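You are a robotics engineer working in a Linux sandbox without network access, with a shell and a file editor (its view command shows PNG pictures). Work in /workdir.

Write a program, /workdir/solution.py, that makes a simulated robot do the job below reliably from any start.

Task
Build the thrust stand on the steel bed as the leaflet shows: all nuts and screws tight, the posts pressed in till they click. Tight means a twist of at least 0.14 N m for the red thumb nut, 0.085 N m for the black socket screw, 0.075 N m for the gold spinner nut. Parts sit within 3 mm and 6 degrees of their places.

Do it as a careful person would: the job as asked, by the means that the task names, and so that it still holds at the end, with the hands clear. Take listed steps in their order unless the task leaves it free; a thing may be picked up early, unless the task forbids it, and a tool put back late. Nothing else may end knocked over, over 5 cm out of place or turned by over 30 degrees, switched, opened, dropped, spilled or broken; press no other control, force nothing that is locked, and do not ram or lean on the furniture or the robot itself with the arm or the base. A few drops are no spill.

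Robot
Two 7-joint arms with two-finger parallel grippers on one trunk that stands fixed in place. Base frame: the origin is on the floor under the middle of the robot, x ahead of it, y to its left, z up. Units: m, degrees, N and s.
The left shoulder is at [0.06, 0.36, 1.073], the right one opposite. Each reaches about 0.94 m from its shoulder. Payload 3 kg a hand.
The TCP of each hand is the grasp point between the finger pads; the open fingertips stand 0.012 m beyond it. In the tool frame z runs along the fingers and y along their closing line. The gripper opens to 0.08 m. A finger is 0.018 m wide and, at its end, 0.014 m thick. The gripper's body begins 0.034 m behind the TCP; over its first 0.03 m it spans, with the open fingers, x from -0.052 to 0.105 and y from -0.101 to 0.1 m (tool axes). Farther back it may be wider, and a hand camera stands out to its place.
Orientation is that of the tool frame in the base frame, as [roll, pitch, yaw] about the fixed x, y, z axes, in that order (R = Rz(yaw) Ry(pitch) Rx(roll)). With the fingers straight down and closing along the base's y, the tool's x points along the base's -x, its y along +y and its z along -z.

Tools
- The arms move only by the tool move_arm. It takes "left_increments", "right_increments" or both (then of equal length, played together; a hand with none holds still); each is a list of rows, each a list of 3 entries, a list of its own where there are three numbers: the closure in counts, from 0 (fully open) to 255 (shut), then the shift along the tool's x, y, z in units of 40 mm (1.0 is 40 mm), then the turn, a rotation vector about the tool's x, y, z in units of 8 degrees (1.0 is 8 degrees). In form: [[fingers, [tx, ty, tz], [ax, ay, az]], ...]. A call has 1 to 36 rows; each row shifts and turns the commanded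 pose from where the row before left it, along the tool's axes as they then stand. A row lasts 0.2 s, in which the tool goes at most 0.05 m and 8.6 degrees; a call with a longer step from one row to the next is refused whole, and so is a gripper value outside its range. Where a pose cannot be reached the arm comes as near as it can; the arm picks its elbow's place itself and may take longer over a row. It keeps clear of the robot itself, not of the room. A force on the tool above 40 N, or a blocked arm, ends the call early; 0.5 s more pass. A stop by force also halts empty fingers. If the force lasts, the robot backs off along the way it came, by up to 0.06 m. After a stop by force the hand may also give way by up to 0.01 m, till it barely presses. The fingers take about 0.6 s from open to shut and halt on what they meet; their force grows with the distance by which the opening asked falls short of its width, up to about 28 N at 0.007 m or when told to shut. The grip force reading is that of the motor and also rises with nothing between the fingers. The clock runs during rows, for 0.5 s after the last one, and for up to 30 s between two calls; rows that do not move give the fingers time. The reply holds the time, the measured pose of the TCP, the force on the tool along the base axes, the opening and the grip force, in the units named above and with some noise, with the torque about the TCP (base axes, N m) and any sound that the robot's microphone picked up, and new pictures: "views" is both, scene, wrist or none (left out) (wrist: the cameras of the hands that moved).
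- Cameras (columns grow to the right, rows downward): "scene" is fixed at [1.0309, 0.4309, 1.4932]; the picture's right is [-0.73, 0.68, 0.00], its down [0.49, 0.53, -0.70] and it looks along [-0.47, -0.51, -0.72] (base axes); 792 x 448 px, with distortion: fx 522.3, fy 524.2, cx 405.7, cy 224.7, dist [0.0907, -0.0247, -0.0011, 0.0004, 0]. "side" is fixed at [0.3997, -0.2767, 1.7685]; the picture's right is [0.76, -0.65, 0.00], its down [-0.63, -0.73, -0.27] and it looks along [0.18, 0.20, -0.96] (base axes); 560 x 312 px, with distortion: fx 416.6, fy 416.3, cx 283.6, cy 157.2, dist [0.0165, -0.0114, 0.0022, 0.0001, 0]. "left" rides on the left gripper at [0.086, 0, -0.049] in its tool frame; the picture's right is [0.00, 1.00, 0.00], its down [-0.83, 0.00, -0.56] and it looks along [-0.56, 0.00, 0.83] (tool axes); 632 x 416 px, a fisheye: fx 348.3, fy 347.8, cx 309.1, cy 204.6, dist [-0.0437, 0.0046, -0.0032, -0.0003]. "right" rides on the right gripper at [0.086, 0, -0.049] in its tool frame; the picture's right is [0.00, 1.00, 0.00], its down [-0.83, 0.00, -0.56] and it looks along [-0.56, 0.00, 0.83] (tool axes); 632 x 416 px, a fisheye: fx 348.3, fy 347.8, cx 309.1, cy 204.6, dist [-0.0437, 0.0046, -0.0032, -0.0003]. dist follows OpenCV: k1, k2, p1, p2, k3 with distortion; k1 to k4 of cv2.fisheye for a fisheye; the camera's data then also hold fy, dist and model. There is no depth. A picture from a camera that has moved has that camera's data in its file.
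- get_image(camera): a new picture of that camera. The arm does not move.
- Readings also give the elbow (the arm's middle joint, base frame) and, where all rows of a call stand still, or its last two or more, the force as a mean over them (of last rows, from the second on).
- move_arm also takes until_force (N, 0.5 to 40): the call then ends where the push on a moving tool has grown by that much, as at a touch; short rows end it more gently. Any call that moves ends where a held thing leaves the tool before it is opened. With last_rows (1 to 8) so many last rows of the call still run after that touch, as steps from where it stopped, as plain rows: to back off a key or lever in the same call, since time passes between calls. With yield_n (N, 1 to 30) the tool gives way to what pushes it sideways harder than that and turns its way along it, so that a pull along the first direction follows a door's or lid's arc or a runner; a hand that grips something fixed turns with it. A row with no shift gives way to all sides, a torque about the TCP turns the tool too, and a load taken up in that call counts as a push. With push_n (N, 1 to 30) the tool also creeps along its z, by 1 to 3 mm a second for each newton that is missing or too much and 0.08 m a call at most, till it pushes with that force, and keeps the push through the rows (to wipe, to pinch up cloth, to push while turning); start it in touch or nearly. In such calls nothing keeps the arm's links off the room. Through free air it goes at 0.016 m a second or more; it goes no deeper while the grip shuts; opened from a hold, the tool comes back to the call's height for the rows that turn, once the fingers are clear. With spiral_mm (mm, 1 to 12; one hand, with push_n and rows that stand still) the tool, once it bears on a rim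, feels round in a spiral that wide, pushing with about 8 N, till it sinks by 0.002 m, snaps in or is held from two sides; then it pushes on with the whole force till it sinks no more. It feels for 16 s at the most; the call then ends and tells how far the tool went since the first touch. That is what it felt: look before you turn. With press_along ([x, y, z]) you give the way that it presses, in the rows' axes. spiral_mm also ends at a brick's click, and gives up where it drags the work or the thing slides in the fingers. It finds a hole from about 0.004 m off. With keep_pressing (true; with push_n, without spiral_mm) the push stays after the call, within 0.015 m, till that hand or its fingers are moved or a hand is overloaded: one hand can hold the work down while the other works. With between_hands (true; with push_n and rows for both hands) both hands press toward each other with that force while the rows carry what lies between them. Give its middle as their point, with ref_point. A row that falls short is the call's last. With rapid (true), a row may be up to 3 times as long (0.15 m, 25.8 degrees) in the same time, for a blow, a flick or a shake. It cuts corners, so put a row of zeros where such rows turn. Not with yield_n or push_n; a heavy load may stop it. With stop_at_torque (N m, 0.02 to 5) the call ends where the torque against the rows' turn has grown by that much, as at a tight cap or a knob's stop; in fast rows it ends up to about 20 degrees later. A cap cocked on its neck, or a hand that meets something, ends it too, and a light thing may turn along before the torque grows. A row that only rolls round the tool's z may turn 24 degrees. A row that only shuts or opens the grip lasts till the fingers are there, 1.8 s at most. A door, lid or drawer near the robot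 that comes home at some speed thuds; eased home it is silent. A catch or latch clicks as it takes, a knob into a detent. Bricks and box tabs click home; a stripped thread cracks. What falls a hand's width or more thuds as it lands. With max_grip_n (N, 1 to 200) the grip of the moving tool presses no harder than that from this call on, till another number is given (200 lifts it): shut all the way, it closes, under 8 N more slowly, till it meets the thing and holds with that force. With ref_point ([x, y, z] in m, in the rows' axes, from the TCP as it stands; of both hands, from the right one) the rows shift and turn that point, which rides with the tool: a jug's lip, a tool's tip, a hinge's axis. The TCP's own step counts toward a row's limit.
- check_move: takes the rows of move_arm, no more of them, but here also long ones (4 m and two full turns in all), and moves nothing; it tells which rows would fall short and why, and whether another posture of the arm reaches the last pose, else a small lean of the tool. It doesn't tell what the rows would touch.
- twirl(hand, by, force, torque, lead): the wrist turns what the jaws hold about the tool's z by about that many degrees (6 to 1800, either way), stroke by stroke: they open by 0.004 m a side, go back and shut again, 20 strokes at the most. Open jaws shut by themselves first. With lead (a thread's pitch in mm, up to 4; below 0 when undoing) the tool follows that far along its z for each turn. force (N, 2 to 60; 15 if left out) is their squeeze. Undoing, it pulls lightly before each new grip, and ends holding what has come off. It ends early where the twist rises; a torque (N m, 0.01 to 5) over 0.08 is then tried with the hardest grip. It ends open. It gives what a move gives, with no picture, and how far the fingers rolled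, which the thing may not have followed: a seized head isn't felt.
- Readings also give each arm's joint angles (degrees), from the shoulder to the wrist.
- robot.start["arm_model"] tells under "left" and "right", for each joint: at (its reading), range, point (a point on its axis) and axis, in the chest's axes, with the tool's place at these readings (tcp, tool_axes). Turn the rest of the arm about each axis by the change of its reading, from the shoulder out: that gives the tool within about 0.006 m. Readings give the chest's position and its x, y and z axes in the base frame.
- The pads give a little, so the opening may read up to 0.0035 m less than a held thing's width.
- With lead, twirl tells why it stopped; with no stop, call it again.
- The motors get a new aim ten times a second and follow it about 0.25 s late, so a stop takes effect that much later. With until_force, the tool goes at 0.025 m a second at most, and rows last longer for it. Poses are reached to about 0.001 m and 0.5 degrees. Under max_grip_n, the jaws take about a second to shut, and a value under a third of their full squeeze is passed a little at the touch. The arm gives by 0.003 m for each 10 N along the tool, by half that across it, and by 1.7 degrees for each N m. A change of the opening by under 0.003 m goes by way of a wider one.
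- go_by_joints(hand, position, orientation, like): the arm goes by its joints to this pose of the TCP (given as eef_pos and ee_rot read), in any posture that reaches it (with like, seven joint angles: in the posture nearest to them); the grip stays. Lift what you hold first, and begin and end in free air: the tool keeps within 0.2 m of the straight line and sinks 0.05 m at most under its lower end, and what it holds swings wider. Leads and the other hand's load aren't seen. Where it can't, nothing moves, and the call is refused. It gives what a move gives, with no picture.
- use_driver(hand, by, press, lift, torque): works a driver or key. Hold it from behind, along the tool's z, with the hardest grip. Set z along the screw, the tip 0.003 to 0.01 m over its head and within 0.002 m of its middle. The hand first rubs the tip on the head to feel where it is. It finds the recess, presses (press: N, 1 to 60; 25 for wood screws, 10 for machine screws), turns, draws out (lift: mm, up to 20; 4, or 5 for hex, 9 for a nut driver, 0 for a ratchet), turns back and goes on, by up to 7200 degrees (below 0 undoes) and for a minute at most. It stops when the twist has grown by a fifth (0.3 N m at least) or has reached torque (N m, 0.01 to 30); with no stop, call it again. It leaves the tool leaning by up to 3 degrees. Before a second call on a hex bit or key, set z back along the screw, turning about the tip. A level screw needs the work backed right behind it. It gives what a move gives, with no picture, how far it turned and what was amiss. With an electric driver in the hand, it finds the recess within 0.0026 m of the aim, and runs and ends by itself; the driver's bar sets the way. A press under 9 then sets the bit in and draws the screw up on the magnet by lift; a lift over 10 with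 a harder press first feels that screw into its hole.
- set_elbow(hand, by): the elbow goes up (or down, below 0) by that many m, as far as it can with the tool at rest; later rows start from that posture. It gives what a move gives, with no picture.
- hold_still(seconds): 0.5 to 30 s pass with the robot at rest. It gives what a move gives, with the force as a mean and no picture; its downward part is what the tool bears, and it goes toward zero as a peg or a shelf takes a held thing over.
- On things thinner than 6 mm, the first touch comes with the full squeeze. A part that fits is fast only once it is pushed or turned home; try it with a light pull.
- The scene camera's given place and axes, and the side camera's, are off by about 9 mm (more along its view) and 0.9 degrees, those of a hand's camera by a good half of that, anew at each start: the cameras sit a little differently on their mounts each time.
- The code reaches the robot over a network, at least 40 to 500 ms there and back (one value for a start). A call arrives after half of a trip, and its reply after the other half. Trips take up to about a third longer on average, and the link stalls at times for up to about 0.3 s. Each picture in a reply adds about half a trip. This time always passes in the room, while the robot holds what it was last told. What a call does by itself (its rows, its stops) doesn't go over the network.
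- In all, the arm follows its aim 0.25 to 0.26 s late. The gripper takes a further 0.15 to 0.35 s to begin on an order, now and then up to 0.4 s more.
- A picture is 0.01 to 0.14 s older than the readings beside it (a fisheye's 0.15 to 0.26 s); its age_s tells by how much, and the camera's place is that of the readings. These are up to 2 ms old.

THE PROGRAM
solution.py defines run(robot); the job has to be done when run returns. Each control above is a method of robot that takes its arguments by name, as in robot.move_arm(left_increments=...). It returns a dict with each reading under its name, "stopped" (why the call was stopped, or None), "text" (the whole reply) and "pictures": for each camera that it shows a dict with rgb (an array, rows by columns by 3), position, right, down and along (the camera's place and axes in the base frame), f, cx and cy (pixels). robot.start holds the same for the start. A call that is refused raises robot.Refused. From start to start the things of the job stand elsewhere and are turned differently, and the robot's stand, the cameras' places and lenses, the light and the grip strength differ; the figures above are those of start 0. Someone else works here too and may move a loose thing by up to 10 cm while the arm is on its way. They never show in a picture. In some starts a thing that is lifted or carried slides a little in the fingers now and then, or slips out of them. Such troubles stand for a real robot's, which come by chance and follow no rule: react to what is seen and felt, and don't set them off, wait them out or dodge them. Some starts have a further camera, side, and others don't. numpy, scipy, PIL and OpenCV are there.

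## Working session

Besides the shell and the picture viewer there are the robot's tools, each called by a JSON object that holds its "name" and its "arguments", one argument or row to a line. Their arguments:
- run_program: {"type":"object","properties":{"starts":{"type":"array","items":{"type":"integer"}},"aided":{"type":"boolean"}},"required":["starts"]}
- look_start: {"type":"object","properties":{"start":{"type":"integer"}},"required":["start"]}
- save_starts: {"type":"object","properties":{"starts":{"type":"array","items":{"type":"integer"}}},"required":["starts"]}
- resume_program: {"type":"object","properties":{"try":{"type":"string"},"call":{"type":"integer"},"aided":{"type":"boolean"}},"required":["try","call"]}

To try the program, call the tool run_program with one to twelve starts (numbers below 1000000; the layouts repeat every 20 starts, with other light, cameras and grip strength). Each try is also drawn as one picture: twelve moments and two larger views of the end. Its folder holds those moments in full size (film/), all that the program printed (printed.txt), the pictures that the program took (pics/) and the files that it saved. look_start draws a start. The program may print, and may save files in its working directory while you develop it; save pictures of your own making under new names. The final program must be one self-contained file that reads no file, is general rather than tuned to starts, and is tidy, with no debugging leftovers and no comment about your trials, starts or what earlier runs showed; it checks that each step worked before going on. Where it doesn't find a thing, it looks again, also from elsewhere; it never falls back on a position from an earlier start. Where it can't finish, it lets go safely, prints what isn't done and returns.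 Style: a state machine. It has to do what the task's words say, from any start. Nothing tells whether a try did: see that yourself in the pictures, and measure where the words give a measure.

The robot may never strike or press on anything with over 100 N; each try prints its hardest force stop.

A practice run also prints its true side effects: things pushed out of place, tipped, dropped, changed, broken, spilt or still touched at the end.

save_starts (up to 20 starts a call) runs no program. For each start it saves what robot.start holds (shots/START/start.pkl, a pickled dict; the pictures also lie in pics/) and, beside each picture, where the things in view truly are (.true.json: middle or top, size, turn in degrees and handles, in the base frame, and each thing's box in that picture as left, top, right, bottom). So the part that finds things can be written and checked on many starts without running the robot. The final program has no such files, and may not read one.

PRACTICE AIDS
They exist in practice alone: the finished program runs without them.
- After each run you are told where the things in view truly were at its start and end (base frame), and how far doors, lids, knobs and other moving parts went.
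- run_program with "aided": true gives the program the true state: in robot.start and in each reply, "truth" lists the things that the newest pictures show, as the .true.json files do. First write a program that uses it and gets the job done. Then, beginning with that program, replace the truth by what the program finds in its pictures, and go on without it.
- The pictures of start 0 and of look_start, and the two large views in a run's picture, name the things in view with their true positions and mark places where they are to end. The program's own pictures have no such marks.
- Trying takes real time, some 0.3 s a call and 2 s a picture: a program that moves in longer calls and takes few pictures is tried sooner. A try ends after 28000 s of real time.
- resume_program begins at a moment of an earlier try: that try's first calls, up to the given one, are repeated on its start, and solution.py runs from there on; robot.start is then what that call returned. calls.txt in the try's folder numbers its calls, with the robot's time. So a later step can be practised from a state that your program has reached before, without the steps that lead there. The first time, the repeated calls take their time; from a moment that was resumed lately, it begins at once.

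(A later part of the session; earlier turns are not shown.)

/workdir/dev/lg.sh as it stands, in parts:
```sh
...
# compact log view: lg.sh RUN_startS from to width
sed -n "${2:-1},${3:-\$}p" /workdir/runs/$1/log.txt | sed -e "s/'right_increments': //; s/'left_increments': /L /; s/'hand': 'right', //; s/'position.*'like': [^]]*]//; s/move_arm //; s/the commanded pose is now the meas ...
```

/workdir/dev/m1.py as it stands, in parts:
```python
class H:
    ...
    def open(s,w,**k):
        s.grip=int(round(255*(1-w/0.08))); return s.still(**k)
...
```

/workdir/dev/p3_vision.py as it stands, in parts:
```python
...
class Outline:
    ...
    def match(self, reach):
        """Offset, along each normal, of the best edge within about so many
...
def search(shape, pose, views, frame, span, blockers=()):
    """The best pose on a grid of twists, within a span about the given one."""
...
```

{"name": "run_program", "arguments": {
  "starts": [0,5,6,10,13,17,18,9],
  "aided": true
}}

```text
start 0: the program ran to its end; ended at 1239 s after 473 calls; force stops 0; side effects: none; picture: runs/013_start0/film.png
truly, at the start (base frame, m): brass spacer block middle [0.529, 0.207, 0.746], turned -75.0 degrees; load cell middle [0.584, -0.138, 0.753], turned -59.0 degrees; mounted motor middle [0.581, -0.286, 0.764], turned -44.0 degrees; pink propeller middle [0.778, -0.377, 0.757], turned -78.0 degrees; guard ring middle [0.822, 0.13, 0.748], turned 157.0 degrees; red thumb nut middle [0.617, -0.019, 0.747], turned -48.0 degrees; red thumb nut middle [0.583, 0.076, 0.747], turned 55.0 degrees; black socket screw middle [0.579, -0.375, 0.749], turned -90.0 degrees; black socket screw middle [0.61, -0.385, 0.749], turned -87.0 degrees; guard post middle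 [0.64, 0.135, 0.784], turned -90.0 degrees; guard post middle [0.64, 0.09, 0.784], turned -90.0 degrees; guard post middle [0.64, 0.045, 0.784], turned -90.0 degrees; gold spinner nut middle [0.703, -0.36, 0.751], turned -129.0 degrees; blue hex driver middle [0.658, -0.427, 0.815], turned -90.0 degrees; boxed receiver middle [0.663, 0.32, 0.748], turned -170.0 degrees; steel bed middle [0.738, -0.145, 0.768], turned -90.0 degrees
truly, at the end (base frame, m): brass spacer block middle [0.736, -0.07, 0.756], turned -90.0 degrees; load cell middle [0.737, -0.122, 0.775], turned -89.0 degrees; mounted motor middle [0.737, -0.175, 0.8], turned -89.0 degrees; pink propeller middle [0.778, -0.377, 0.757], turned -78.0 degrees; guard ring middle [0.822, 0.13, 0.748], turned 157.0 degrees; red thumb nut middle [0.736, -0.046, 0.791], turned -67.0 degrees; red thumb nut middle [0.736, -0.093, 0.791], turned 46.0 degrees; black socket screw middle [0.737, -0.151, 0.792], turned -112.0 degrees; black socket screw middle [0.738, -0.199, 0.792], turned -163.0 degrees; guard post middle [0.64, 0.135, 0.784], turned -90.0 degrees; guard post middle [0.64, 0.09, 0.784], turned -90.0 degrees; guard post middle [0.64, 0.045, 0.784], turned -90.0 degrees; gold spinner nut middle [0.703, -0.36, 0.751], turned -129.0 degrees; blue hex driver middle [0.658, -0.427, 0.815], turned -90.0 degrees
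truly, parts that move: teal mailer right inner wall turns from 90 (shut) to 0 (open) degrees: -0 at the start, -0 to -0 on the way, -0 at the end; teal mailer right wall top turns from 90 (shut) to 0 (open) degrees: -0 at the start, -0 to -0 on the way, -0 at the end
Setback: the fingers did not get the thumb nut.
Setback: the screw is not seen at its place.
Setback: the screw can't be found.
Setback: the screw can't be found.
Setback: the screw can't be found.
Setback: the screw can't be found.
Not done: screw, screw, driver, propeller, spinner nut, post, post, post, guard ring.

start 5: the program ran to its end; ended at 725 s after 296 calls; force stops 0; side effects: none; picture: runs/013_start5/film.png
truly, at the start (base frame, m): brass spacer block middle [0.555, 0.032, 0.746], turned -121.0 degrees; load cell middle [0.441, -0.157, 0.753], turned 73.0 degrees; mounted motor middle [0.45, -0.489, 0.764], turned -160.0 degrees; pink propeller middle [0.628, -0.377, 0.757], turned -78.0 degrees; guard ring middle [0.768, 0.138, 0.748], turned -116.0 degrees; red thumb nut middle [0.392, -0.298, 0.747], turned 21.0 degrees; red thumb nut middle [0.388, 0.097, 0.747], turned -21.0 degrees; black socket screw middle [0.419, -0.422, 0.749], turned 37.0 degrees; black socket screw middle [0.701, -0.235, 0.749], turned 18.0 degrees; guard post middle [0.49, 0.135, 0.784], turned -90.0 degrees; guard post middle [0.49, 0.09, 0.784], turned -90.0 degrees; guard post middle [0.49, 0.045, 0.784], turned -90.0 degrees; gold spinner nut middle [0.376, -0.234, 0.751], turned -143.0 degrees; blue hex driver middle [0.508, -0.427, 0.815], turned -90.0 degrees; steel bed middle [0.588, -0.145, 0.768], turned -90.0 degrees; boxed receiver middle [0.513, 0.32, 0.748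], turned -170.0 degrees
truly, at the end (base frame, m): brass spacer block middle [0.599, -0.025, 0.756], turned -95.0 degrees; load cell middle [0.594, -0.076, 0.775], turned -95.0 degrees; mounted motor middle [0.45, -0.489, 0.764], turned -160.0 degrees; pink propeller middle [0.628, -0.377, 0.757], turned -78.0 degrees; guard ring middle [0.768, 0.138, 0.748], turned -116.0 degrees; red thumb nut middle [0.596, -0.048, 0.791], turned -1.0 degrees; red thumb nut middle [0.388, 0.097, 0.747], turned -21.0 degrees; black socket screw middle [0.419, -0.422, 0.749], turned 37.0 degrees; black socket screw middle [0.701, -0.235, 0.749], turned 18.0 degrees; guard post middle [0.49, 0.135, 0.784], turned -90.0 degrees; guard post middle [0.49, 0.09, 0.784], turned -90.0 degrees; guard post middle [0.49, 0.045, 0.784], turned -90.0 degrees; gold spinner nut middle [0.376, -0.234, 0.751], turned -143.0 degrees; steel bed middle [0.591, -0.099, 0.768], turned -96.0 degrees; leaflet middle [0.887, -0.217, 0.873], turned -80.0 degrees; boxed receiver middle [0.513, 0.32, 0.748], turned -170.0 degrees
truly, parts that move: teal mailer right inner wall turns from 90 (shut) to 0 (open) degrees: -0 at the start, -0 to -0 on the way, -0 at the end; teal mailer front wall turns from 90 (shut) to 0 (open) degrees: 0 at the start, 0 to 0 on the way, 0 at the end
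Setback: the spacer is not seen at its place.
Setback: the fingers did not get the thumb nut.
Setback: the thumb nut is not seen at its place.
Setback: the thumb nut touched something too early.
Setback: the thumb nut has slipped out of the fingers.
Setback: the thumb nut touched something too early.
Setback: the thumb nut has slipped out of the fingers.
Setback: the thumb nut touched something too early.
Setback: the thumb nut has slipped out of the fingers.
Setback: the thumb nut touched something too early.
Setback: the thumb nut has slipped out of the fingers.
CRASH 1, in run
    state = getattr(self, state.name.lower())()
  File "solution.py", line 1979, in w
    try: out=fn(s)
             ~~^^^
  File "solution.py", line 1638, in locate
    views, area = self.look_round(yaw=(0, 45, -45)[self.setbacks % 3]), self.bench.area()
                                      ~~~~~~~~~~~~^^^^^^^^^^^^^^^^^^^
TypeError: tuple indices must be integers or slices, not float

start 6: the program ran to its end; ended at 952 s after 330 calls; force stops 0; side effects: none; picture: runs/013_start6/film.png
truly, at the start (base frame, m): brass spacer block middle [0.45, 0.116, 0.746], turned 141.0 degrees; load cell middle [0.423, -0.16, 0.753], turned -91.0 degrees; mounted motor middle [0.481, -0.285, 0.764], turned -179.0 degrees; pink propeller middle [0.678, -0.377, 0.757], turned -78.0 degrees; guard ring middle [0.658, 0.192, 0.748], turned -168.0 degrees; red thumb nut middle [0.496, -0.099, 0.747], turned -82.0 degrees; red thumb nut middle [0.411, 0.221, 0.747], turned 39.0 degrees; black socket screw middle [0.426, -0.344, 0.749], turned 62.0 degrees; black socket screw middle [0.792, -0.28, 0.749], turned -40.0 degrees; guard post middle [0.54, 0.135, 0.784], turned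 -90.0 degrees; guard post middle [0.54, 0.09, 0.784], turned -90.0 degrees; guard post middle [0.54, 0.045, 0.784], turned -90.0 degrees; gold spinner nut middle [0.831, -0.382, 0.751], turned 167.0 degrees; blue hex driver middle [0.558, -0.427, 0.815], turned -90.0 degrees; boxed receiver middle [0.563, 0.32, 0.748], turned -170.0 degrees; steel bed middle [0.638, -0.145, 0.768], turned -90.0 degrees
truly, at the end (base frame, m): brass spacer block middle [0.638, -0.069, 0.756], turned -90.0 degrees; load cell middle [0.638, -0.122, 0.775], turned -89.0 degrees; mounted motor middle [0.481, -0.285, 0.764], turned -179.0 degrees; pink propeller middle [0.678, -0.377, 0.757], turned -78.0 degrees; guard ring middle [0.658, 0.192, 0.748], turned -168.0 degrees; red thumb nut middle [0.638, -0.093, 0.791], turned -97.0 degrees; red thumb nut middle [0.638, -0.046, 0.791], turned 33.0 degrees; black socket screw middle [0.426, -0.344, 0.749], turned 62.0 degrees; black socket screw middle [0.792, -0.28, 0.749], turned -40.0 degrees; guard post middle [0.54, 0.135, 0.784], turned -90.0 degrees; guard post middle [0.54, 0.09, 0.784], turned -90.0 degrees; guard post middle [0.54, 0.045, 0.784], turned -90.0 degrees; gold spinner nut middle [0.831, -0.382, 0.751], turned 167.0 degrees; blue hex driver middle [0.558, -0.427, 0.815], turned -90.0 degrees; teal mailer front wall middle [0.458, 0.59, 0.741], turned to 0.0 degrees (shut 90.0, open 0.0); teal mailer left front ear middle [0.46, 0.689, 0.741], turned to -0.0 degrees (shut 90.0, open 0.0)
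truly, parts that move: teal mailer front wall turns from 90 (shut) to 0 (open) degrees: 0 at the start, 0 to 0 on the way, 0 at the end; teal mailer right inner wall turns from 90 (shut) to 0 (open) degrees: -0 at the start, -0 to -0 on the way, -0 at the end; teal mailer left front ear turns from 90 (shut) to 0 (open) degrees: -0 at the start, -0 to -0 on the way, -0 at the end; teal mailer right wall top turns from 90 (shut) to 0 (open) degrees: -0 at the start, -0 to -0 on the way, -0 at the end
Setback: the thumb nut is not seen at its place.
Setback: the motor can't be found.
Setback: the motor can't be found.
Setback: the motor can't be found.
Setback: the motor can't be found.
Setback: the motor can't be found.
Not done: motor, screw, screw, driver, propeller, spinner nut, post, post, post, guard ring.

start 10: the program ran to its end; ended at 1341 s after 478 calls; force stops 0; side effects: none; picture: runs/013_start10/film.png
truly, at the start (base frame, m): brass spacer block middle [0.555, 0.22, 0.746], turned -172.0 degrees; load cell middle [0.371, -0.211, 0.753], turned -118.0 degrees; mounted motor middle [0.521, -0.445, 0.764], turned -86.0 degrees; pink propeller middle [0.578, -0.377, 0.757], turned -78.0 degrees; guard ring middle [0.554, 0.105, 0.748], turned 2.0 degrees; red thumb nut middle [0.408, -0.048, 0.747], turned 53.0 degrees; red thumb nut middle [0.35, 0.078, 0.747], turned -57.0 degrees; black socket screw middle [0.351, -0.421, 0.749], turned -47.0 degrees; black socket screw middle [0.664, -0.301, 0.749], turned -173.0 degrees; guard post middle [0.44, 0.135, 0.784], turned -90.0 degrees; guard post middle [0.44, 0.09, 0.784], turned -90.0 degrees; guard post middle [0.44, 0.045, 0.784], turned -90.0 degrees; gold spinner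 nut middle [0.372, -0.364, 0.751], turned 144.0 degrees; blue hex driver middle [0.458, -0.427, 0.815], turned -90.0 degrees; boxed receiver middle [0.463, 0.32, 0.748], turned -170.0 degrees; steel bed middle [0.538, -0.145, 0.768], turned -90.0 degrees
truly, at the end (base frame, m): brass spacer block middle [0.537, -0.069, 0.756], turned 90.0 degrees; load cell middle [0.536, -0.121, 0.775], turned -90.0 degrees; mounted motor middle [0.536, -0.174, 0.8], turned -90.0 degrees; pink propeller middle [0.578, -0.377, 0.757], turned -78.0 degrees; guard ring middle [0.554, 0.105, 0.748], turned 2.0 degrees; red thumb nut middle [0.537, -0.093, 0.791], turned 33.0 degrees; red thumb nut middle [0.537, -0.046, 0.791], turned -79.0 degrees; black socket screw middle [0.536, -0.198, 0.792], turned -160.0 degrees; black socket screw middle [0.536, -0.15, 0.792], turned -61.0 degrees; guard post middle [0.44, 0.135, 0.784], turned -90.0 degrees; guard post middle [0.44, 0.09, 0.784], turned -90.0 degrees; guard post middle [0.44, 0.045, 0.784], turned -90.0 degrees; gold spinner nut middle [0.372, -0.364, 0.751], turned 144.0 degrees; blue hex driver middle [0.458, -0.427, 0.815], turned -90.0 degrees; teal mailer front wall middle [0.358, 0.59, 0.741], turned to 0.0 degrees (shut 90.0, open 0.0); teal mailer left front ear middle [0.36, 0.689, 0.741], turned to -0.0 degrees (shut 90.0, open 0.0)
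truly, parts that move: teal mailer front wall turns from 90 (shut) to 0 (open) degrees: 0 at the start, 0 to 0 on the way, 0 at the end; teal mailer right inner wall turns from 90 (shut) to 0 (open) degrees: -0 at the start, -0 to -0 on the way, -0 at the end; teal mailer right wall top turns from 90 (shut) to 0 (open) degrees: -0 at the start, -0 to -0 on the way, -0 at the end; teal mailer left front ear turns from 90 (shut) to 0 (open) degrees: -0 at the start, -0 to -0 on the way, -0 at the end
Setback: the motor is no longer where it was.
Setback: the screw touched something too early.
Setback: the screw is not seen at its place.
Setback: the screw can't be found.
Setback: the screw can't be found.
Setback: the screw can't be found.
Setback: the screw can't be found.
Not done: screw, screw, driver, propeller, spinner nut, post, post, post, guard ring.

start 13: the program ran to its end; ended at 438 s after 163 calls; force stops 0; side effects: none; picture: runs/013_start13/film.png
truly, at the start (base frame, m): brass spacer block middle [0.419, -0.013, 0.746], turned 122.0 degrees; load cell middle [0.372, -0.162, 0.753], turned -87.0 degrees; mounted motor middle [0.451, -0.256, 0.764], turned -24.0 degrees; pink propeller middle [0.628, -0.377, 0.757], turned -78.0 degrees; guard ring middle [0.61, 0.119, 0.748], turned 8.0 degrees; red thumb nut middle [0.423, -0.093, 0.747], turned 81.0 degrees; red thumb nut middle [0.389, 0.089, 0.747], turned 115.0 degrees; black socket screw middle [0.561, -0.42, 0.749], turned -63.0 degrees; black socket screw middle [0.497, -0.51, 0.749], turned -19.0 degrees; guard post middle [0.49, 0.135, 0.784], turned -90.0 degrees; guard post middle [0.49, 0.09, 0.784], turned -90.0 degrees; guard post middle [0.49, 0.045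, 0.784], turned -90.0 degrees; gold spinner nut middle [0.443, -0.142, 0.751], turned 46.0 degrees; blue hex driver middle [0.508, -0.427, 0.815], turned -90.0 degrees; boxed receiver middle [0.513, 0.32, 0.748], turned -170.0 degrees; leaflet middle [0.853, -0.173, 0.873], turned -92.0 degrees
truly, at the end (base frame, m): brass spacer block middle [0.587, -0.061, 0.756], turned 90.0 degrees; load cell middle [0.586, -0.113, 0.775], turned -91.0 degrees; mounted motor middle [0.451, -0.256, 0.764], turned -24.0 degrees; pink propeller middle [0.628, -0.377, 0.757], turned -78.0 degrees; guard ring middle [0.61, 0.119, 0.748], turned 8.0 degrees; red thumb nut middle [0.587, -0.085, 0.793], turned -146.0 degrees; red thumb nut middle [0.389, 0.089, 0.747], turned 115.0 degrees; guard post middle [0.49, 0.135, 0.784], turned -90.0 degrees; guard post middle [0.49, 0.09, 0.784], turned -90.0 degrees; guard post middle [0.49, 0.045, 0.784], turned -90.0 degrees; gold spinner nut middle [0.443, -0.142, 0.751], turned 46.0 degrees; steel bed middle [0.587, -0.136, 0.768], turned -90.0 degrees; leaflet middle [0.853, -0.173, 0.873], turned -92.0 degrees; blue hex driver middle [0.508, -0.427, 0.815], turned -90.0 degrees; boxed receiver middle [0.513, 0.32, 0.748], turned -170.0 degrees; teal mailer front wall middle [0.408, 0.59, 0.741], turned to 0.0 degrees (shut 90.0, open 0.0)
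truly, parts that move: teal mailer front wall turns from 90 (shut) to 0 (open) degrees: 0 at the start, 0 to 0 on the way, 0 at the end; teal mailer right inner wall turns from 90 (shut) to 0 (open) degrees: -0 at the start, -0 to -0 on the way, -0 at the end; teal mailer right wall top turns from 90 (shut) to 0 (open) degrees: -0 at the start, -0 to -0 on the way, -0 at the end; teal mailer left front ear turns from 90 (shut) to 0 (open) degrees: -0 at the start, -0 to -0 on the way, -0 at the end; teal mailer right front ear turns from 90 (shut) to 0 (open) degrees: -0 at the start, -0 to -0 on the way, -0 at the end
Setback: the fingers met something on their way to the thumb nut.
Setback: the thumb nut is not seen at its place.
CRASH 1, in run
    state = getattr(self, state.name.lower())()
  File "solution.py", line 1979, in w
    try: out=fn(s)
             ~~^^^
  File "solution.py", line 1638, in locate
    views, area = self.look_round(yaw=(0, 45, -45)[self.setbacks % 3]), self.bench.area()
                                      ~~~~~~~~~~~~^^^^^^^^^^^^^^^^^^^
TypeError: tuple indices must be integers or slices, not float

start 17: the program ran to its end; ended at 344 s after 148 calls; force stops 0; side effects: none; picture: runs/013_start17/film.png
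truly, at the start (base frame, m): brass spacer block middle [0.38, 0.015, 0.746], turned -110.0 degrees; load cell middle [0.428, -0.113, 0.753], turned -130.0 degrees; mounted motor middle [0.411, -0.363, 0.764], turned -156.0 degrees; pink propeller middle [0.628, -0.427, 0.757], turned -78.0 degrees; guard ring middle [0.641, 0.069, 0.748], turned 127.0 degrees; red thumb nut middle [0.459, 0.153, 0.747], turned 94.0 degrees; red thumb nut middle [0.449, -0.216, 0.747], turned 107.0 degrees; black socket screw middle [0.742, -0.262, 0.749], turned 5.0 degrees; black socket screw middle [0.566, -0.379, 0.749], turned -62.0 degrees; guard post middle [0.49, 0.085, 0.784], turned -90.0 degrees; guard post middle [0.49, 0.04, 0.784], turned -90.0 degrees; guard post middle [0.49, -0.005, 0.784], turned -90.0 degrees; gold spinner nut middle [0.5, -0.551, 0.751], turned 142.0 degrees; blue hex driver middle [0.508, -0.477, 0.815], turned -90.0 degrees; steel bed middle [0.588, -0.194, 0.768], turned -90.0 degrees; leaflet middle [0.895, -0.178, 0.873], turned -87.0 degrees
truly, at the end (base frame, m): brass spacer block middle [0.38, 0.015, 0.746], turned -110.0 degrees; load cell middle [0.428, -0.113, 0.753], turned -130.0 degrees; mounted motor middle [0.411, -0.363, 0.764], turned -156.0 degrees; pink propeller middle [0.628, -0.427, 0.757], turned -78.0 degrees; guard ring middle [0.641, 0.069, 0.748], turned 127.0 degrees; red thumb nut middle [0.459, 0.153, 0.747], turned 94.0 degrees; red thumb nut middle [0.449, -0.216, 0.747], turned 107.0 degrees; black socket screw middle [0.742, -0.262, 0.749], turned 5.0 degrees; black socket screw middle [0.566, -0.379, 0.749], turned -62.0 degrees; guard post middle [0.49, 0.085, 0.784], turned -90.0 degrees; guard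 post middle [0.49, 0.04, 0.784], turned -90.0 degrees; guard post middle [0.49, -0.005, 0.784], turned -90.0 degrees; gold spinner nut middle [0.5, -0.551, 0.751], turned 142.0 degrees; blue hex driver middle [0.508, -0.477, 0.815], turned -90.0 degrees; teal mailer front wall middle [0.408, 0.54, 0.741], turned to 0.0 degrees (shut 90.0, open 0.0); steel bed middle [0.588, -0.194, 0.768], turned -90.0 degrees
truly, parts that move: teal mailer front wall turns from 90 (shut) to 0 (open) degrees: 0 at the start, 0 to 0 on the way, 0 at the end; teal mailer right inner wall turns from 90 (shut) to 0 (open) degrees: -0 at the start, -0 to -0 on the way, -0 at the end; teal mailer left front ear turns from 90 (shut) to 0 (open) degrees: -0 at the start, -0 to -0 on the way, -0 at the end
Setback: the driver is no longer where it was.
Setback: the driver can't be found.
Setback: the driver can't be found.
Setback: the driver can't be found.
Setback: the driver can't be found.
Not done: spacer, load cell, thumb nut, thumb nut, motor, screw, screw, driver, propeller, spinner nut, post, post, post, guard ring.

start 18: the program ran to its end; ended at 668 s after 214 calls; force stops 1, the hardest at 49 N; side effects: none; picture: runs/013_start18/film.png
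truly, at the start (base frame, m): brass spacer block middle [0.396, -0.021, 0.746], turned -94.0 degrees; load cell middle [0.399, -0.414, 0.753], turned -114.0 degrees; mounted motor middle [0.377, -0.598, 0.764], turned -88.0 degrees; pink propeller middle [0.578, -0.577, 0.757], turned -78.0 degrees; guard ring middle [0.637, 0.009, 0.748], turned -14.0 degrees; red thumb nut middle [0.544, -0.167, 0.747], turned -82.0 degrees; red thumb nut middle [0.392, -0.225, 0.747], turned 113.0 degrees; black socket screw middle [0.386, -0.307, 0.749], turned 22.0 degrees; black socket screw middle [0.632, -0.544, 0.749], turned -172.0 degrees; guard post middle [0.44, -0.065, 0.784], turned -90.0 degrees; guard post middle [0.44, -0.11, 0.784], turned -90.0 degrees; guard post middle [0.44, -0.155, 0.784], turned -90.0 degrees; gold spinner nut middle [0.367, -0.705, 0.751], turned -78.0 degrees; blue hex driver middle [0.458, -0.627, 0.815], turned -90.0 degrees; boxed receiver middle [0.463, 0.12, 0.748], turned -170.0 degrees; steel bed middle [0.538, -0.345, 0.768], turned -90.0 degrees
truly, at the end (base frame, m): brass spacer block middle [0.569, -0.265, 0.756], turned -98.0 degrees; load cell middle [0.563, -0.317, 0.775], turned -96.0 degrees; mounted motor middle [0.377, -0.598, 0.764], turned -88.0 degrees; pink propeller middle [0.578, -0.577, 0.757], turned -78.0 degrees; guard ring middle [0.637, 0.009, 0.748], turned -14.0 degrees; red thumb nut middle [0.566, -0.289, 0.791], turned -108.0 degrees; red thumb nut middle [0.572, -0.243, 0.791], turned -159.0 degrees; black socket screw middle [0.386, -0.307, 0.749], turned 22.0 degrees; black socket screw middle [0.632, -0.544, 0.749], turned -172.0 degrees; guard post middle [0.44, -0.065, 0.784], turned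 -90.0 degrees; guard post middle [0.44, -0.11, 0.784], turned -90.0 degrees; guard post middle [0.44, -0.155, 0.784], turned -90.0 degrees; gold spinner nut middle [0.367, -0.705, 0.751], turned -78.0 degrees; steel bed middle [0.559, -0.34, 0.768], turned -98.0 degrees; leaflet middle [0.811, -0.402, 0.873], turned -86.0 degrees; blue hex driver middle [0.458, -0.627, 0.815], turned -90.0 degrees
truly, parts that move: teal mailer left inner wall turns from 90 (shut) to 0 (open) degrees: -0 at the start, -0 to -0 on the way, -0 at the end; teal mailer right inner wall turns from 90 (shut) to 0 (open) degrees: -0 at the start, -0 to -0 on the way, -0 at the end; teal mailer right wall top turns from 90 (shut) to 0 (open) degrees: -0 at the start, -0 to -0 on the way, -0 at the end
Setback: the thumb nut is not seen at its place.
CRASH 1, in run
    state = getattr(self, state.name.lower())()
  File "solution.py", line 1979, in w
    try: out=fn(s)
             ~~^^^
  File "solution.py", line 1638, in locate
    views, area = self.look_round(yaw=(0, 45, -45)[self.setbacks % 3]), self.bench.area()
                                      ~~~~~~~~~~~~^^^^^^^^^^^^^^^^^^^
TypeError: tuple indices must be integers or slices, not float

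start 9: the program ran to its end; ended at 1340 s after 486 calls; force stops 0; side effects: none; picture: runs/013_start9/film.png
truly, at the start (base frame, m): brass spacer block middle [0.384, -0.004, 0.746], turned 62.0 degrees; load cell middle [0.459, -0.194, 0.753], turned 92.0 degrees; mounted motor middle [0.423, -0.35, 0.764], turned -178.0 degrees; pink propeller middle [0.628, -0.377, 0.757], turned -78.0 degrees; guard ring middle [0.663, 0.077, 0.748], turned 5.0 degrees; red thumb nut middle [0.428, 0.175, 0.747], turned -78.0 degrees; red thumb nut middle [0.377, 0.091, 0.747], turned 12.0 degrees; black socket screw middle [0.801, -0.41, 0.749], turned -171.0 degrees; black socket screw middle [0.463, -0.395, 0.749], turned -161.0 degrees; guard post middle [0.49, 0.135, 0.784], turned -90.0 degrees; guard post middle [0.49, 0.09, 0.784], turned -90.0 degrees; guard post middle [0.49, 0.045, 0.784], turned -90.0 degrees; gold spinner nut middle [0.564, -0.387, 0.751], turned 104.0 degrees; blue hex driver middle [0.508, -0.427, 0.815], turned -90.0 degrees; steel bed middle [0.588, -0.145, 0.768], turned -90.0 degrees; boxed receiver middle [0.513, 0.32, 0.748], turned -170.0 degrees
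truly, at the end (base frame, m): brass spacer block middle [0.586, -0.069, 0.756], turned 90.0 degrees; load cell middle [0.587, -0.121, 0.775], turned -90.0 degrees; mounted motor middle [0.587, -0.174, 0.8], turned -89.0 degrees; pink propeller middle [0.628, -0.377, 0.757], turned -78.0 degrees; guard ring middle [0.663, 0.077, 0.748], turned 5.0 degrees; red thumb nut middle [0.586, -0.046, 0.791], turned -73.0 degrees; red thumb nut middle [0.587, -0.093, 0.791], turned -2.0 degrees; black socket screw middle [0.587, -0.15, 0.792], turned -171.0 degrees; black socket screw middle [0.588, -0.198, 0.792], turned 18.0 degrees; guard post middle [0.49, 0.135, 0.784], turned -90.0 degrees; guard post middle [0.49, 0.09, 0.784], turned -90.0 degrees; guard post middle [0.49, 0.045, 0.784], turned -90.0 degrees; gold spinner nut middle [0.564, -0.387, 0.751], turned 104.0 degrees; blue hex driver middle [0.508, -0.427, 0.815], turned -90.0 degrees; teal mailer front wall middle [0.408, 0.59, 0.741], turned to 0.0 degrees (shut 90.0, open 0.0); teal mailer left front ear middle [0.41, 0.689, 0.741], turned to -0.0 degrees (shut 90.0, open 0.0)
truly, parts that move: teal mailer front wall turns from 90 (shut) to 0 (open) degrees: 0 at the start, 0 to 0 on the way, 0 at the end; teal mailer right inner wall turns from 90 (shut) to 0 (open) degrees: -0 at the start, -0 to -0 on the way, -0 at the end; teal mailer right wall top turns from 90 (shut) to 0 (open) degrees: -0 at the start, -0 to -0 on the way, -0 at the end; teal mailer left front ear turns from 90 (shut) to 0 (open) degrees: -0 at the start, -0 to -0 on the way, -0 at the end
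Setback: the screw is not seen at its place.
Setback: no hand can get at the screw.
Setback: the screw can't be found.
Setback: the screw can't be found.
Setback: no hand can get at the screw.
Setback: no hand can get at the screw.
Not done: screw, screw, driver, propeller, spinner nut, post, post, post, guard ring.
```

```bash
cd /workdir/runs; cat > /workdir/dev/o.sh <<'E'
#!/bin/bash
# o.sh RUN_startS from_call to_call : trace without the survey list
awk -v a=${2:-0} -v b=${3:-99999} '{ if (match($0,/#[0-9]+/)) n=substr($0,RSTART+1,RLENGTH-1)+0; if (n>=a && n<=b) print }' /workdir/runs/$1/out.txt | grep -v '^      \|NEXT_STEP\|RECOVER' | sed -e 's/ cpu[0-9.]*//; s/^ *//; s/truelean/tl/; s/contact//; s/ roll0//' | cut -c1-${4:-170}
E
chmod +x /workdir/dev/o.sh; /workdir/dev/o.sh 013_start5 30 190
```

```text
#33 t90 GRIP spacer sb0.0
grasp right tool(556.1,30.8,759.0 y149.6 l10.0) [0.  0.  9.5] open80
#36 settle 0.69 (554.9,31.7,739.6 y59.3 l0.0) block err(-0.1,-0.3,-0.4) yaw0.3 tl0
grasp right tool(558.9,29.3,757.3 y149.3 l5.0) [-4.  0.  8.] open80
#46 in hand 0.85 moved(-0.3,0.2,0.4) turned 0.1 block err(0.3,-0.4,-0.2) yaw0.2 tl0
#46 t111 CARRY spacer sb0.0
#48 in hand 0.88 moved(-0.0,-0.1,-0.1) turned 0.3 block err(0.4,-0.6,-0.1) yaw-0.1 tl0
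#48 t114 SET_IN spacer sb0.0
#58 t147 CHECK spacer sb0.0
#59 holder 0.50 (587.7,-69.6,751.8 y91.7 l1.3) rel (-0.1,-0.1,2.1 y-178.3 l1.3) block err(2.5,0.4,1.8) yaw-0.3 tl0
!! #59 Trouble the spacer is not seen at its place
#60 t149 LOCATE spacer sb1.0
#66 candidates 0.45(587.2,-69.5,753.9 y-88.4 l0.1) 0.45(587.2,-69.5,754.1 y-88.4 l0.2) 0.36(587.3,-70.1,750.0 y-92.1 l1.4)
#70 candidates 0.60(586.9,-69.7,748.0 y-87.6 l4.8) 0.25(573.4,-70.6,761.6 y91.7 l90.0) 0.24(587.8,-69.7,754.0 y-86.0 l1.1)
#70 examine 0.63 (585.6,-70.4,749.5 y-88.3 l1.3) block err(0.5,-0.4,-0.5) yaw-0.3 tl0
#70 t176 GRIP load cell sb0.0
grasp right tool(441.1,-157.0,754.6 y72.7 l10.0) [0. 0. 4.] open40
#73 settle 0.76 (457.0,-106.4,739.6 y72.6 l0.0) cell err(-0.0,-0.4,-0.1) yaw-0.4 tl0
grasp right tool(441.1,-157.1,754.6 y72.6 l5.0) [0. 0. 4.] open40
#82 in hand 0.74 moved(-0.1,0.0,-0.1) turned 0.2 cell err(-0.4,-0.4,-0.3) yaw0.3 tl0
#82 t196 CARRY load cell sb0.0
#85 in hand 0.74 moved(0.2,0.2,0.2) turned 0.1 cell err(0.4,0.4,-0.1) yaw-0.1 tl0
#85 t204 SET_IN load cell sb0.0
#95 t220 CHECK load cell sb0.0
#96 holder 0.71 (589.3,-175.4,761.5 y-88.2 l1.3) rel (0.2,1.5,-0.2 y1.8 l1.3) cell err(0.4,0.0,0.0) yaw-0.2 tl0
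#96 t220 GRIP thumb nut sb0.0
grasp right tool(393.1,-297.6,756.5 y-157.5 l10.0) [0. 0. 7.] open36
#100 settle 0.66 (391.9,-297.6,739.6 y0.0 l0.0) thumb err(-0.1,0.4,-0.4) yaw0.0 tl0
grasp right tool(393.0,-297.1,756.5 y-157.5 l10.0) [0. 0. 7.] open36
!! #109 Trouble the fingers did not get the thumb nut
#110 t250 LOCATE thumb nut sb1.0
#116 candidates 0.83(381.4,-361.4,739.6 y0.0 l0.0) 0.50(381.7,-362.9,753.6 y-180.0 l180.0) 0.49(389.6,-357.5,749.4 y20.9 l90.0)
#123 candidates 0.59(381.6,-361.4,739.6 y0.0 l0.0) 0.32(382.8,-360.5,753.6 y180.0 l180.0) 0.28(385.1,-356.0,749.4 y-124.4 l90.0)
#123 examine 0.59 (381.6,-361.4,739.6 y0.0 l0.0) thumb err(0.6,-0.4,-0.4) yaw0.0 tl0
#123 t280 GRIP thumb nut sb1.0
grasp right tool(383.4,-361.1,756.4 y7.5 l15.0) [0. 0. 7.] open36
#125 settle 0.48 (381.3,-361.3,739.6 y0.0 l0.0) thumb err(0.3,-0.3,-0.4) yaw0.0 tl0
grasp right tool(383.1,-361.0,756.4 y7.5 l15.0) [0. 0. 7.] open36
#135 in hand 0.31 moved(0.2,0.2,0.5) turned 0.0 thumb err(0.1,0.4,-0.3) yaw0.0 tl1
#135 t298 CARRY thumb nut sb1.0
#137 in hand 0.59 moved(-0.2,0.0,-0.2) turned 0.0 thumb err(-0.5,0.3,-0.4) yaw0.0 tl0
#137 t304 SET_IN thumb nut sb1.0
#147 t320 CHECK thumb nut sb1.0
#148 holder 0.67 (587.8,-93.3,785.7 y0.0 l1.4) rel (0.1,-0.0,2.1 y90.0 l1.4) thumb err(2.7,0.6,-4.3) yaw0.0 tl0
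#148 holder 0.68 (587.7,-93.3,785.9 y0.0 l1.5) rel (0.1,-0.1,2.2 y90.0 l1.5) thumb err(2.6,0.6,-4.1) yaw0.0 tl0
#148 holder 0.36 (587.8,-93.3,795.5 y0.0 l0.8) rel (0.1,0.0,11.9 y90.0 l0.8) thumb err(2.9,0.7,5.5) yaw0.0 tl0
#148 t321 TWIRL thumb nut sb1.0
#157 t400 CHECK thumb nut sb1.5
#158 holder 0.48 (587.4,-93.1,787.8 y0.1 l6.6) rel (-0.0,-0.4,4.2 y90.1 l6.6) thumb err(1.6,1.0,0.8) yaw0.0 tl0
#158 holder 0.48 (587.5,-93.1,788.9 y0.2 l7.0) rel (-0.1,-0.3,5.2 y90.1 l7.0) thumb err(1.8,1.4,1.8) yaw0.0 tl0
#158 holder 0.44 (587.7,-93.0,789.5 y0.3 l7.6) rel (-0.2,-0.2,5.8 y90.2 l7.6) thumb err(2.0,1.7,2.4) yaw0.0 tl0
#158 t401 TWIRL thumb nut sb1.5
#169 t497 CHECK thumb nut sb2.0
#170 holder 0.11 (587.9,-93.3,780.7 y0.2 l5.1) rel (0.1,0.0,-2.9 y90.1 l5.1) thumb err(1.9,-4.9,-3.3) yaw0.0 tl0
#170 holder 0.13 (587.8,-93.2,788.2 y0.2 l0.5) rel (0.0,-0.0,4.5 y90.1 l0.5) thumb err(1.7,-4.2,4.1) yaw0.0 tl0
#170 holder 0.06 (587.8,-93.2,796.5 y0.2 l0.8) rel (-0.0,-0.0,12.8 y90.1 l0.8) thumb err(1.7,-4.2,12.5) yaw0.0 tl0
!! #170 Trouble the thumb nut is not seen at its place
#171 t499 LOCATE thumb nut sb3.0
#175 candidates 0.48(588.0,-93.2,789.3 y-90.0 l2.1) 0.46(588.0,-93.0,790.3 y-90.0 l2.9) 0.41(587.8,-93.0,787.6 y-90.0 l4.6)
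#179 candidates 0.28(587.7,-93.2,790.2 y-90.0 l4.8) 0.28(587.7,-93.0,790.6 y-90.0 l3.1) 0.20(587.7,-93.2,795.7 y-90.1 l5.6)
#179 examine 0.70 (586.1,-88.8,783.5 y-90.0 l0.2) thumb err(0.1,0.2,-0.5) yaw0.0 tl0
#179 t520 GRIP thumb nut sb3.0
grasp right tool(586.1,-88.8,797.5 y75.0 l0.2) [0. 0. 4.] open36
#181 settle 0.84 (586.2,-88.8,783.5 y-90.0 l0.2) thumb err(0.2,0.3,-0.5) yaw0.0 tl0
grasp right tool(586.2,-88.7,797.5 y75.0 l0.2) [0. 0. 4.] open36
```

```bash
cd /workdir/dev; sed -i 's/s\/the commanded pose lies on the rows line\[^|\]\*\/\//s\/; the commanded pose now lies[^|]*\/\/; s\/the force on the tool changed by as much as was asked\/TOUCH\/g; s\/ (right hand)\/\/g; s\/STOP stopped in row [0-9]*: \\(.\\{20\\}\\)[^|]*stopped in row\/STOP\//' lg.sh; cat lg.sh; ./lg.sh 013_start5 54 58 300; Q=1 ./lg.sh 013_start5 142 170 420
```

```text
#!/bin/bash
# compact log view: lg.sh RUN_startS from to width
sed -n "${2:-1},${3:-\$}p" /workdir/runs/$1/log.txt | sed -e "s/'right_increments': //; s/'left_increments': /L /; s/'hand': 'right', //; s/'position.*'like': [^]]*]//; s/move_arm //; s/the commanded pose is now the measured one//; s/'//g; s/, /,/g; s/press_along: \[[^]]*\]//; s/ \[[0-9]*\] / /; s/; the commanded pose now lies[^|]*//; s/the force on the tool changed by as much as was asked/TOUCH/g; s/ (right hand)//g; s/STOP stopped in row [0-9]*: \(.\{20\}\)[^|]*stopped in row/STOP/" | { if [ -z "$Q" ]; then sed -e 's/ q\[[^]]*\]//; s/ M\[[^]]*\]//'; else cat; fi; } | cut -c1-${4:-420}
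#54 {1 rows g255} t121.2 p[0.5937,-0.0697,0.8172] r[-180.0,4.5,-0.2] F[1.3,0.5,-2.0] w0.0706 gf41.3  
#55 {26 rows g255,until_force: 3.0} t125.2 p[0.5932,-0.0688,0.788] r[-180.0,4.6,-0.2] F[-0.6,0.0,-1.9] w0.0706 gf41.0 STOP stopped in row 16: TOUCH
#56 {4 rows g255,push_n: 7,spiral_mm: 3,} t143.6 p[0.5904,-0.0705,0.7694] r[-179.4,4.8,1.6] F[3.6,2.5,-0.7] w0.0706 gf40.8  the right tool went since the first touch: [-0.0029,-0.0014,0.001]
#57 {1 rows g0} t145.3 p[0.5905,-0.0705,0.7697] r[-179.3,4.8,1.5] F[0.2,0.1,-0.2] w0.0799 gf0.0  
#58 {3 rows g0} t146.6 p[0.5886,-0.0699,0.8305] r[-179.7,4.9,1.5] F[0.9,0.8,-1.1] w0.0799 gf0.1  
#142 {1 rows g255} q[15,36,11,105,-2,54,19] t309.8 p[0.5904,-0.0928,0.8149] r[179.8,-15.1,-172.3] F[0.2,0.4,-1.0] M[0.02,-0.01,0.02] w0.0188 gf40.6  
#143 {1 rows g255} q[16,36,11,105,-3,54,19] t310.8 p[0.5903,-0.094,0.8154] r[-179.9,-14.7,-172.3] F[0.9,0.4,-1.0] M[0.03,0.01,0.02] w0.0188 gf40.6  
#144 {6 rows g255,until_force: 3.0} q[16,37,11,105,-3,53,19] t312.3 p[0.5912,-0.0934,0.8119] r[-179.9,-14.7,-172.3] F[0.8,-0.3,-0.3] M[0.04,0.0,0.01] w0.0188 gf41.1 STOP stopped in row 4: TOUCH
#145 {4 rows g255,push_n: 7,spiral_mm: 4,} q[16,37,11,106,-2,52,20] t317.7 p[0.5873,-0.0938,0.8058] r[-179.9,-14.8,-172.8] F[0.4,0.0,0.8] M[0.02,0.0,0.02] w0.0188 gf40.5 STOP stopped in row 4: it sank and bears again,or is held from two sides;  the right tool went since the first touch: [-0.0038,-0.0003,-0.0058] | stopped in row 4: it sank and bears again,or is held from two sides; the commanded pose is now the measu
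#146 {1 rows g140} q[16,37,11,106,-2,52,20] t319.0 p[0.5873,-0.0939,0.8058] r[-179.9,-14.8,-172.8] F[-0.2,0.1,-0.4] M[0.02,0.05,-0.04] w0.0358 gf0.0  
#147 {3 rows g140} q[15,30,12,106,-1,58,20] t320.3 p[0.5869,-0.0921,0.866] r[-179.9,-14.8,-172.8] F[0.0,-0.3,-0.4] M[0.03,0.05,-0.03] w0.0358 gf0.0  
#148 {1 rows g140,views: wrist} q[15,30,12,106,-1,58,20] t321.2 p[0.5872,-0.092,0.8662] r[-179.9,-14.8,-172.8] F[-0.1,-0.4,-0.2] M[0.02,0.0,0.01] w0.0358 gf0.0  
#149 {7 rows g153} q[19,26,8,118,-6,36,31] t323.5 p[0.5874,-0.0928,0.8508] r[179.9,0.1,-179.8] F[0.5,0.9,-0.9] M[0.0,-0.01,0.03] w0.0315 gf0.1  
#150 {7 rows g153,until_force: 3.0} q[19,29,8,118,-6,33,31] t325.6 p[0.5872,-0.0946,0.8253] r[179.9,0.0,-179.8] F[0.2,0.2,-0.2] M[0.03,-0.01,0.01] w0.0315 gf0.0  
#151 {1 rows g153} q[19,29,7,118,-6,33,31] t326.5 p[0.5887,-0.0935,0.8259] r[179.9,0.0,179.7] F[-0.4,-0.3,-0.4] M[-0.01,-0.01,0.0] w0.0315 gf0.0  
#152 {1 rows g153} q[19,29,8,118,-6,33,31] t327.3 p[0.5882,-0.0937,0.8256] r[179.9,0.0,-179.8] F[0.0,1.0,-0.1] M[0.02,-0.03,-0.03] w0.0315 gf0.0  
#153 {1 rows g153} q[19,29,8,118,-6,33,31] t328.2 p[0.5876,-0.0932,0.8268] r[179.9,0.0,-179.8] F[0.5,0.6,0.1] M[0.0,0.0,-0.02] w0.0315 gf0.1  
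#154 {7 rows g153,until_force: 3.0} q[20,32,7,118,-7,30,31] t330.2 p[0.5869,-0.0941,0.8018] r[179.9,0.0,-179.8] F[0.4,-0.2,-0.1] M[0.0,-0.01,-0.02] w0.0315 gf0.0  
#155 twirl {by: 1800,force: 30,lead: 1.0,torque: 0.2} q[53,36,-26,117,28,33,119] t396.7 p[0.5853,-0.094,0.7983] r[-179.7,-0.4,69.0] F[0.5,0.4,0.4] M[-0.01,0.01,-0.01] w0.0310 gf0.0  fingers rolled: 1010.0 | strokes: 7
#156 {1 rows g153} q[54,36,-26,117,28,34,119] t398.5 p[0.5853,-0.094,0.7988] r[-179.7,-0.4,69.0] F[-0.4,-0.3,0.1] M[0.0,0.02,-0.02] w0.0321 gf0.0  
#157 {3 rows g153} q[61,31,-34,118,29,39,119] t399.8 p[0.5864,-0.0932,0.8483] r[-179.7,-0.4,69.0] F[0.3,-0.5,0.5] M[0.01,0.02,-0.01] w0.0321 gf0.1  
#158 {1 rows g153,views: wrist} q[61,31,-34,118,28,39,119] t400.6 p[0.5865,-0.0934,0.8481] r[-179.7,-0.4,69.0] F[-0.2,-0.2,0.0] M[0.0,-0.02,-0.03] w0.0321 gf0.1  
#159 {9 rows g153} q[95,83,-85,112,86,83,119] t403.3 p[0.5861,-0.0934,0.8541] r[180.0,0.1,44.6] F[0.6,0.1,0.4] M[0.01,-0.01,-0.01] w0.0321 gf0.1  right hand out of reach,approached as far as the arm can: row 7 (row 7: joint 7 at its end (1 is at the shoulder); short by 0.002 m and 7.0 degrees)
#160 go_by_joints {} q[25,26,2,118,-2,36,-182] t411.2 p[0.5879,-0.0926,0.8545] r[179.9,0.0,30.2] F[0.5,0.3,1.8] M[0.0,-0.02,-0.03] w0.0321 gf0.0  
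#161 {7 rows g153,until_force: 3.0} q[25,28,2,118,-2,33,-182] t413.3 p[0.5874,-0.0935,0.8288] r[179.9,0.1,30.2] F[0.3,-0.2,0.3] M[0.02,0.03,-0.01] w0.0321 gf0.1  
#162 {1 rows g153} q[25,28,2,118,-2,34,-182] t414.1 p[0.588,-0.0927,0.8303] r[179.9,0.0,30.2] F[0.5,0.4,0.1] M[-0.03,0.02,-0.02] w0.0321 gf0.1  
#163 {1 rows g153} q[25,29,2,118,-2,34,-182] t415.0 p[0.5888,-0.0934,0.8289] r[179.9,0.0,29.6] F[-0.1,0.8,0.1] M[0.01,0.01,0.01] w0.0321 gf0.0  
#164 {1 rows g153} q[24,28,2,118,-2,33,-182] t416.0 p[0.5867,-0.0932,0.8294] r[-179.7,-0.1,30.1] F[0.0,1.0,0.2] M[-0.03,-0.02,0.02] w0.0321 gf0.0  
#165 {1 rows g153} q[24,29,2,118,-2,33,-182] t416.8 p[0.5884,-0.0934,0.8288] r[-179.7,-0.1,30.0] F[-0.7,0.3,0.0] M[0.0,-0.01,0.03] w0.0321 gf0.0  
#166 {7 rows g153,until_force: 3.0} q[24,32,3,118,-2,31,-182] t418.9 p[0.5879,-0.0936,0.8032] r[-179.7,-0.1,30.0] F[-1.0,0.2,0.0] M[-0.03,0.01,0.0] w0.0321 gf0.1  
#167 twirl {by: 1800,force: 30,lead: 1.0,torque: 0.2} q[28,32,-1,117,1,32,4] t494.1 p[0.5859,-0.0889,0.7999] r[179.9,-0.7,-158.1] F[-0.5,0.6,0.5] M[-0.05,0.01,-0.01] w0.0308 gf0.0 STOP the twist at the wrist rose to the torque asked for fingers rolled: 1111.0 | strokes: 8 | stopped: the twist at the wrist rose to the torque asked for
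#168 {1 rows g153} q[28,32,-1,117,1,32,4] t495.4 p[0.5859,-0.0889,0.7999] r[179.9,-0.7,-158.1] F[-0.2,-0.2,-1.1] M[0.0,0.0,-0.01] w0.0321 gf0.0  
#169 {3 rows g153} q[28,26,-1,118,1,37,5] t496.7 p[0.585,-0.0905,0.8505] r[179.9,-0.7,-158.1] F[0.5,-1.0,0.0] M[-0.01,-0.02,-0.01] w0.0321 gf0.2  
#170 {1 rows g153,views: wrist} q[28,26,-1,118,1,37,5] t497.6 p[0.5849,-0.0905,0.8508] r[179.9,-0.7,-158.1] F[0.1,-0.4,-1.0] M[0.0,0.01,-0.02] w0.0321 gf0.1  
```

```bash
cd /workdir/dev; cat > tw.py <<'E'
import re,sys,glob
for d in sorted(sum((glob.glob('/workdir/runs/%s'%a) for a in sys.argv[1:]),[])):
    L=open(d+'/log.txt').read().split('\n'); print(d.split('/')[-1])
    def P(l):
        m=re.search(r' p\[(.*?)\] r\[(.*?)\]',l); q=re.search(r' q\[(.*?)\]',l)
        return [float(x) for x in m[1].split(',')],[float(x) for x in m[2].split(',')],([int(x) for x in q[1].split(',')] if q else [0]*7)
    for i,l in enumerate(L):
        if ' twirl ' in l[:25] and 'REFUSED' not in l:
            a,b=P(L[i-1]),P(l); r=re.search(r'rolled: (\S+) \| strokes: (\d+)',l)
            print('  ',l.split()[0],re.search(r"'by': (\S+),",l)[1],re.search(r"'force': (\S+),",l)[1],'z%.1f'%(a[0][2]*1e3),'d(%.1f,%.1f,%.1f)'%tuple((y-x)*1e3 for x,y in zip(a[0],b[0])),'q3 %d>%d q7 %d>%d yaw %d>%d'%(a[2][2],b[2][2],a[2][6],b[2][6],a[1][2],b[1][2]),r.groups() if r else '',(re.search(r'STOP (.{25})',l) or [0,''])[1])
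E
python3 tw.py '013*' '011_start31' '011_start51'
```

```text
011_start31Traceback (most recent call last):
  File "/workdir/dev/tw.py", line 10, in <module>
    print('  ',l.split()[0],re.search(r"'by': (\S+),",l)[1],re.search(r"'force': (\S+),",l)[1],'z%.1f'%(a[0][2]*1e3),'d(%.1f,%.1f,%.1f)'%tuple((y-x)*1e3 for x,y in zip(a[0],b[0])),'q3 %d>%d q7 %d>%d yaw %d>%d'%(a[2][2],b[2][2],a[2][6],b[2][6],a[1][2],b[1][2]),r.groups() if r else '',(re.search(r'STOP (.{25})',l) or [0,''])[1])
                                                            ~~~~~~~~~~~~~~~~~~~~~~~~~~~~~~~^^^
TypeError: 'NoneType' object is not subscriptable
```

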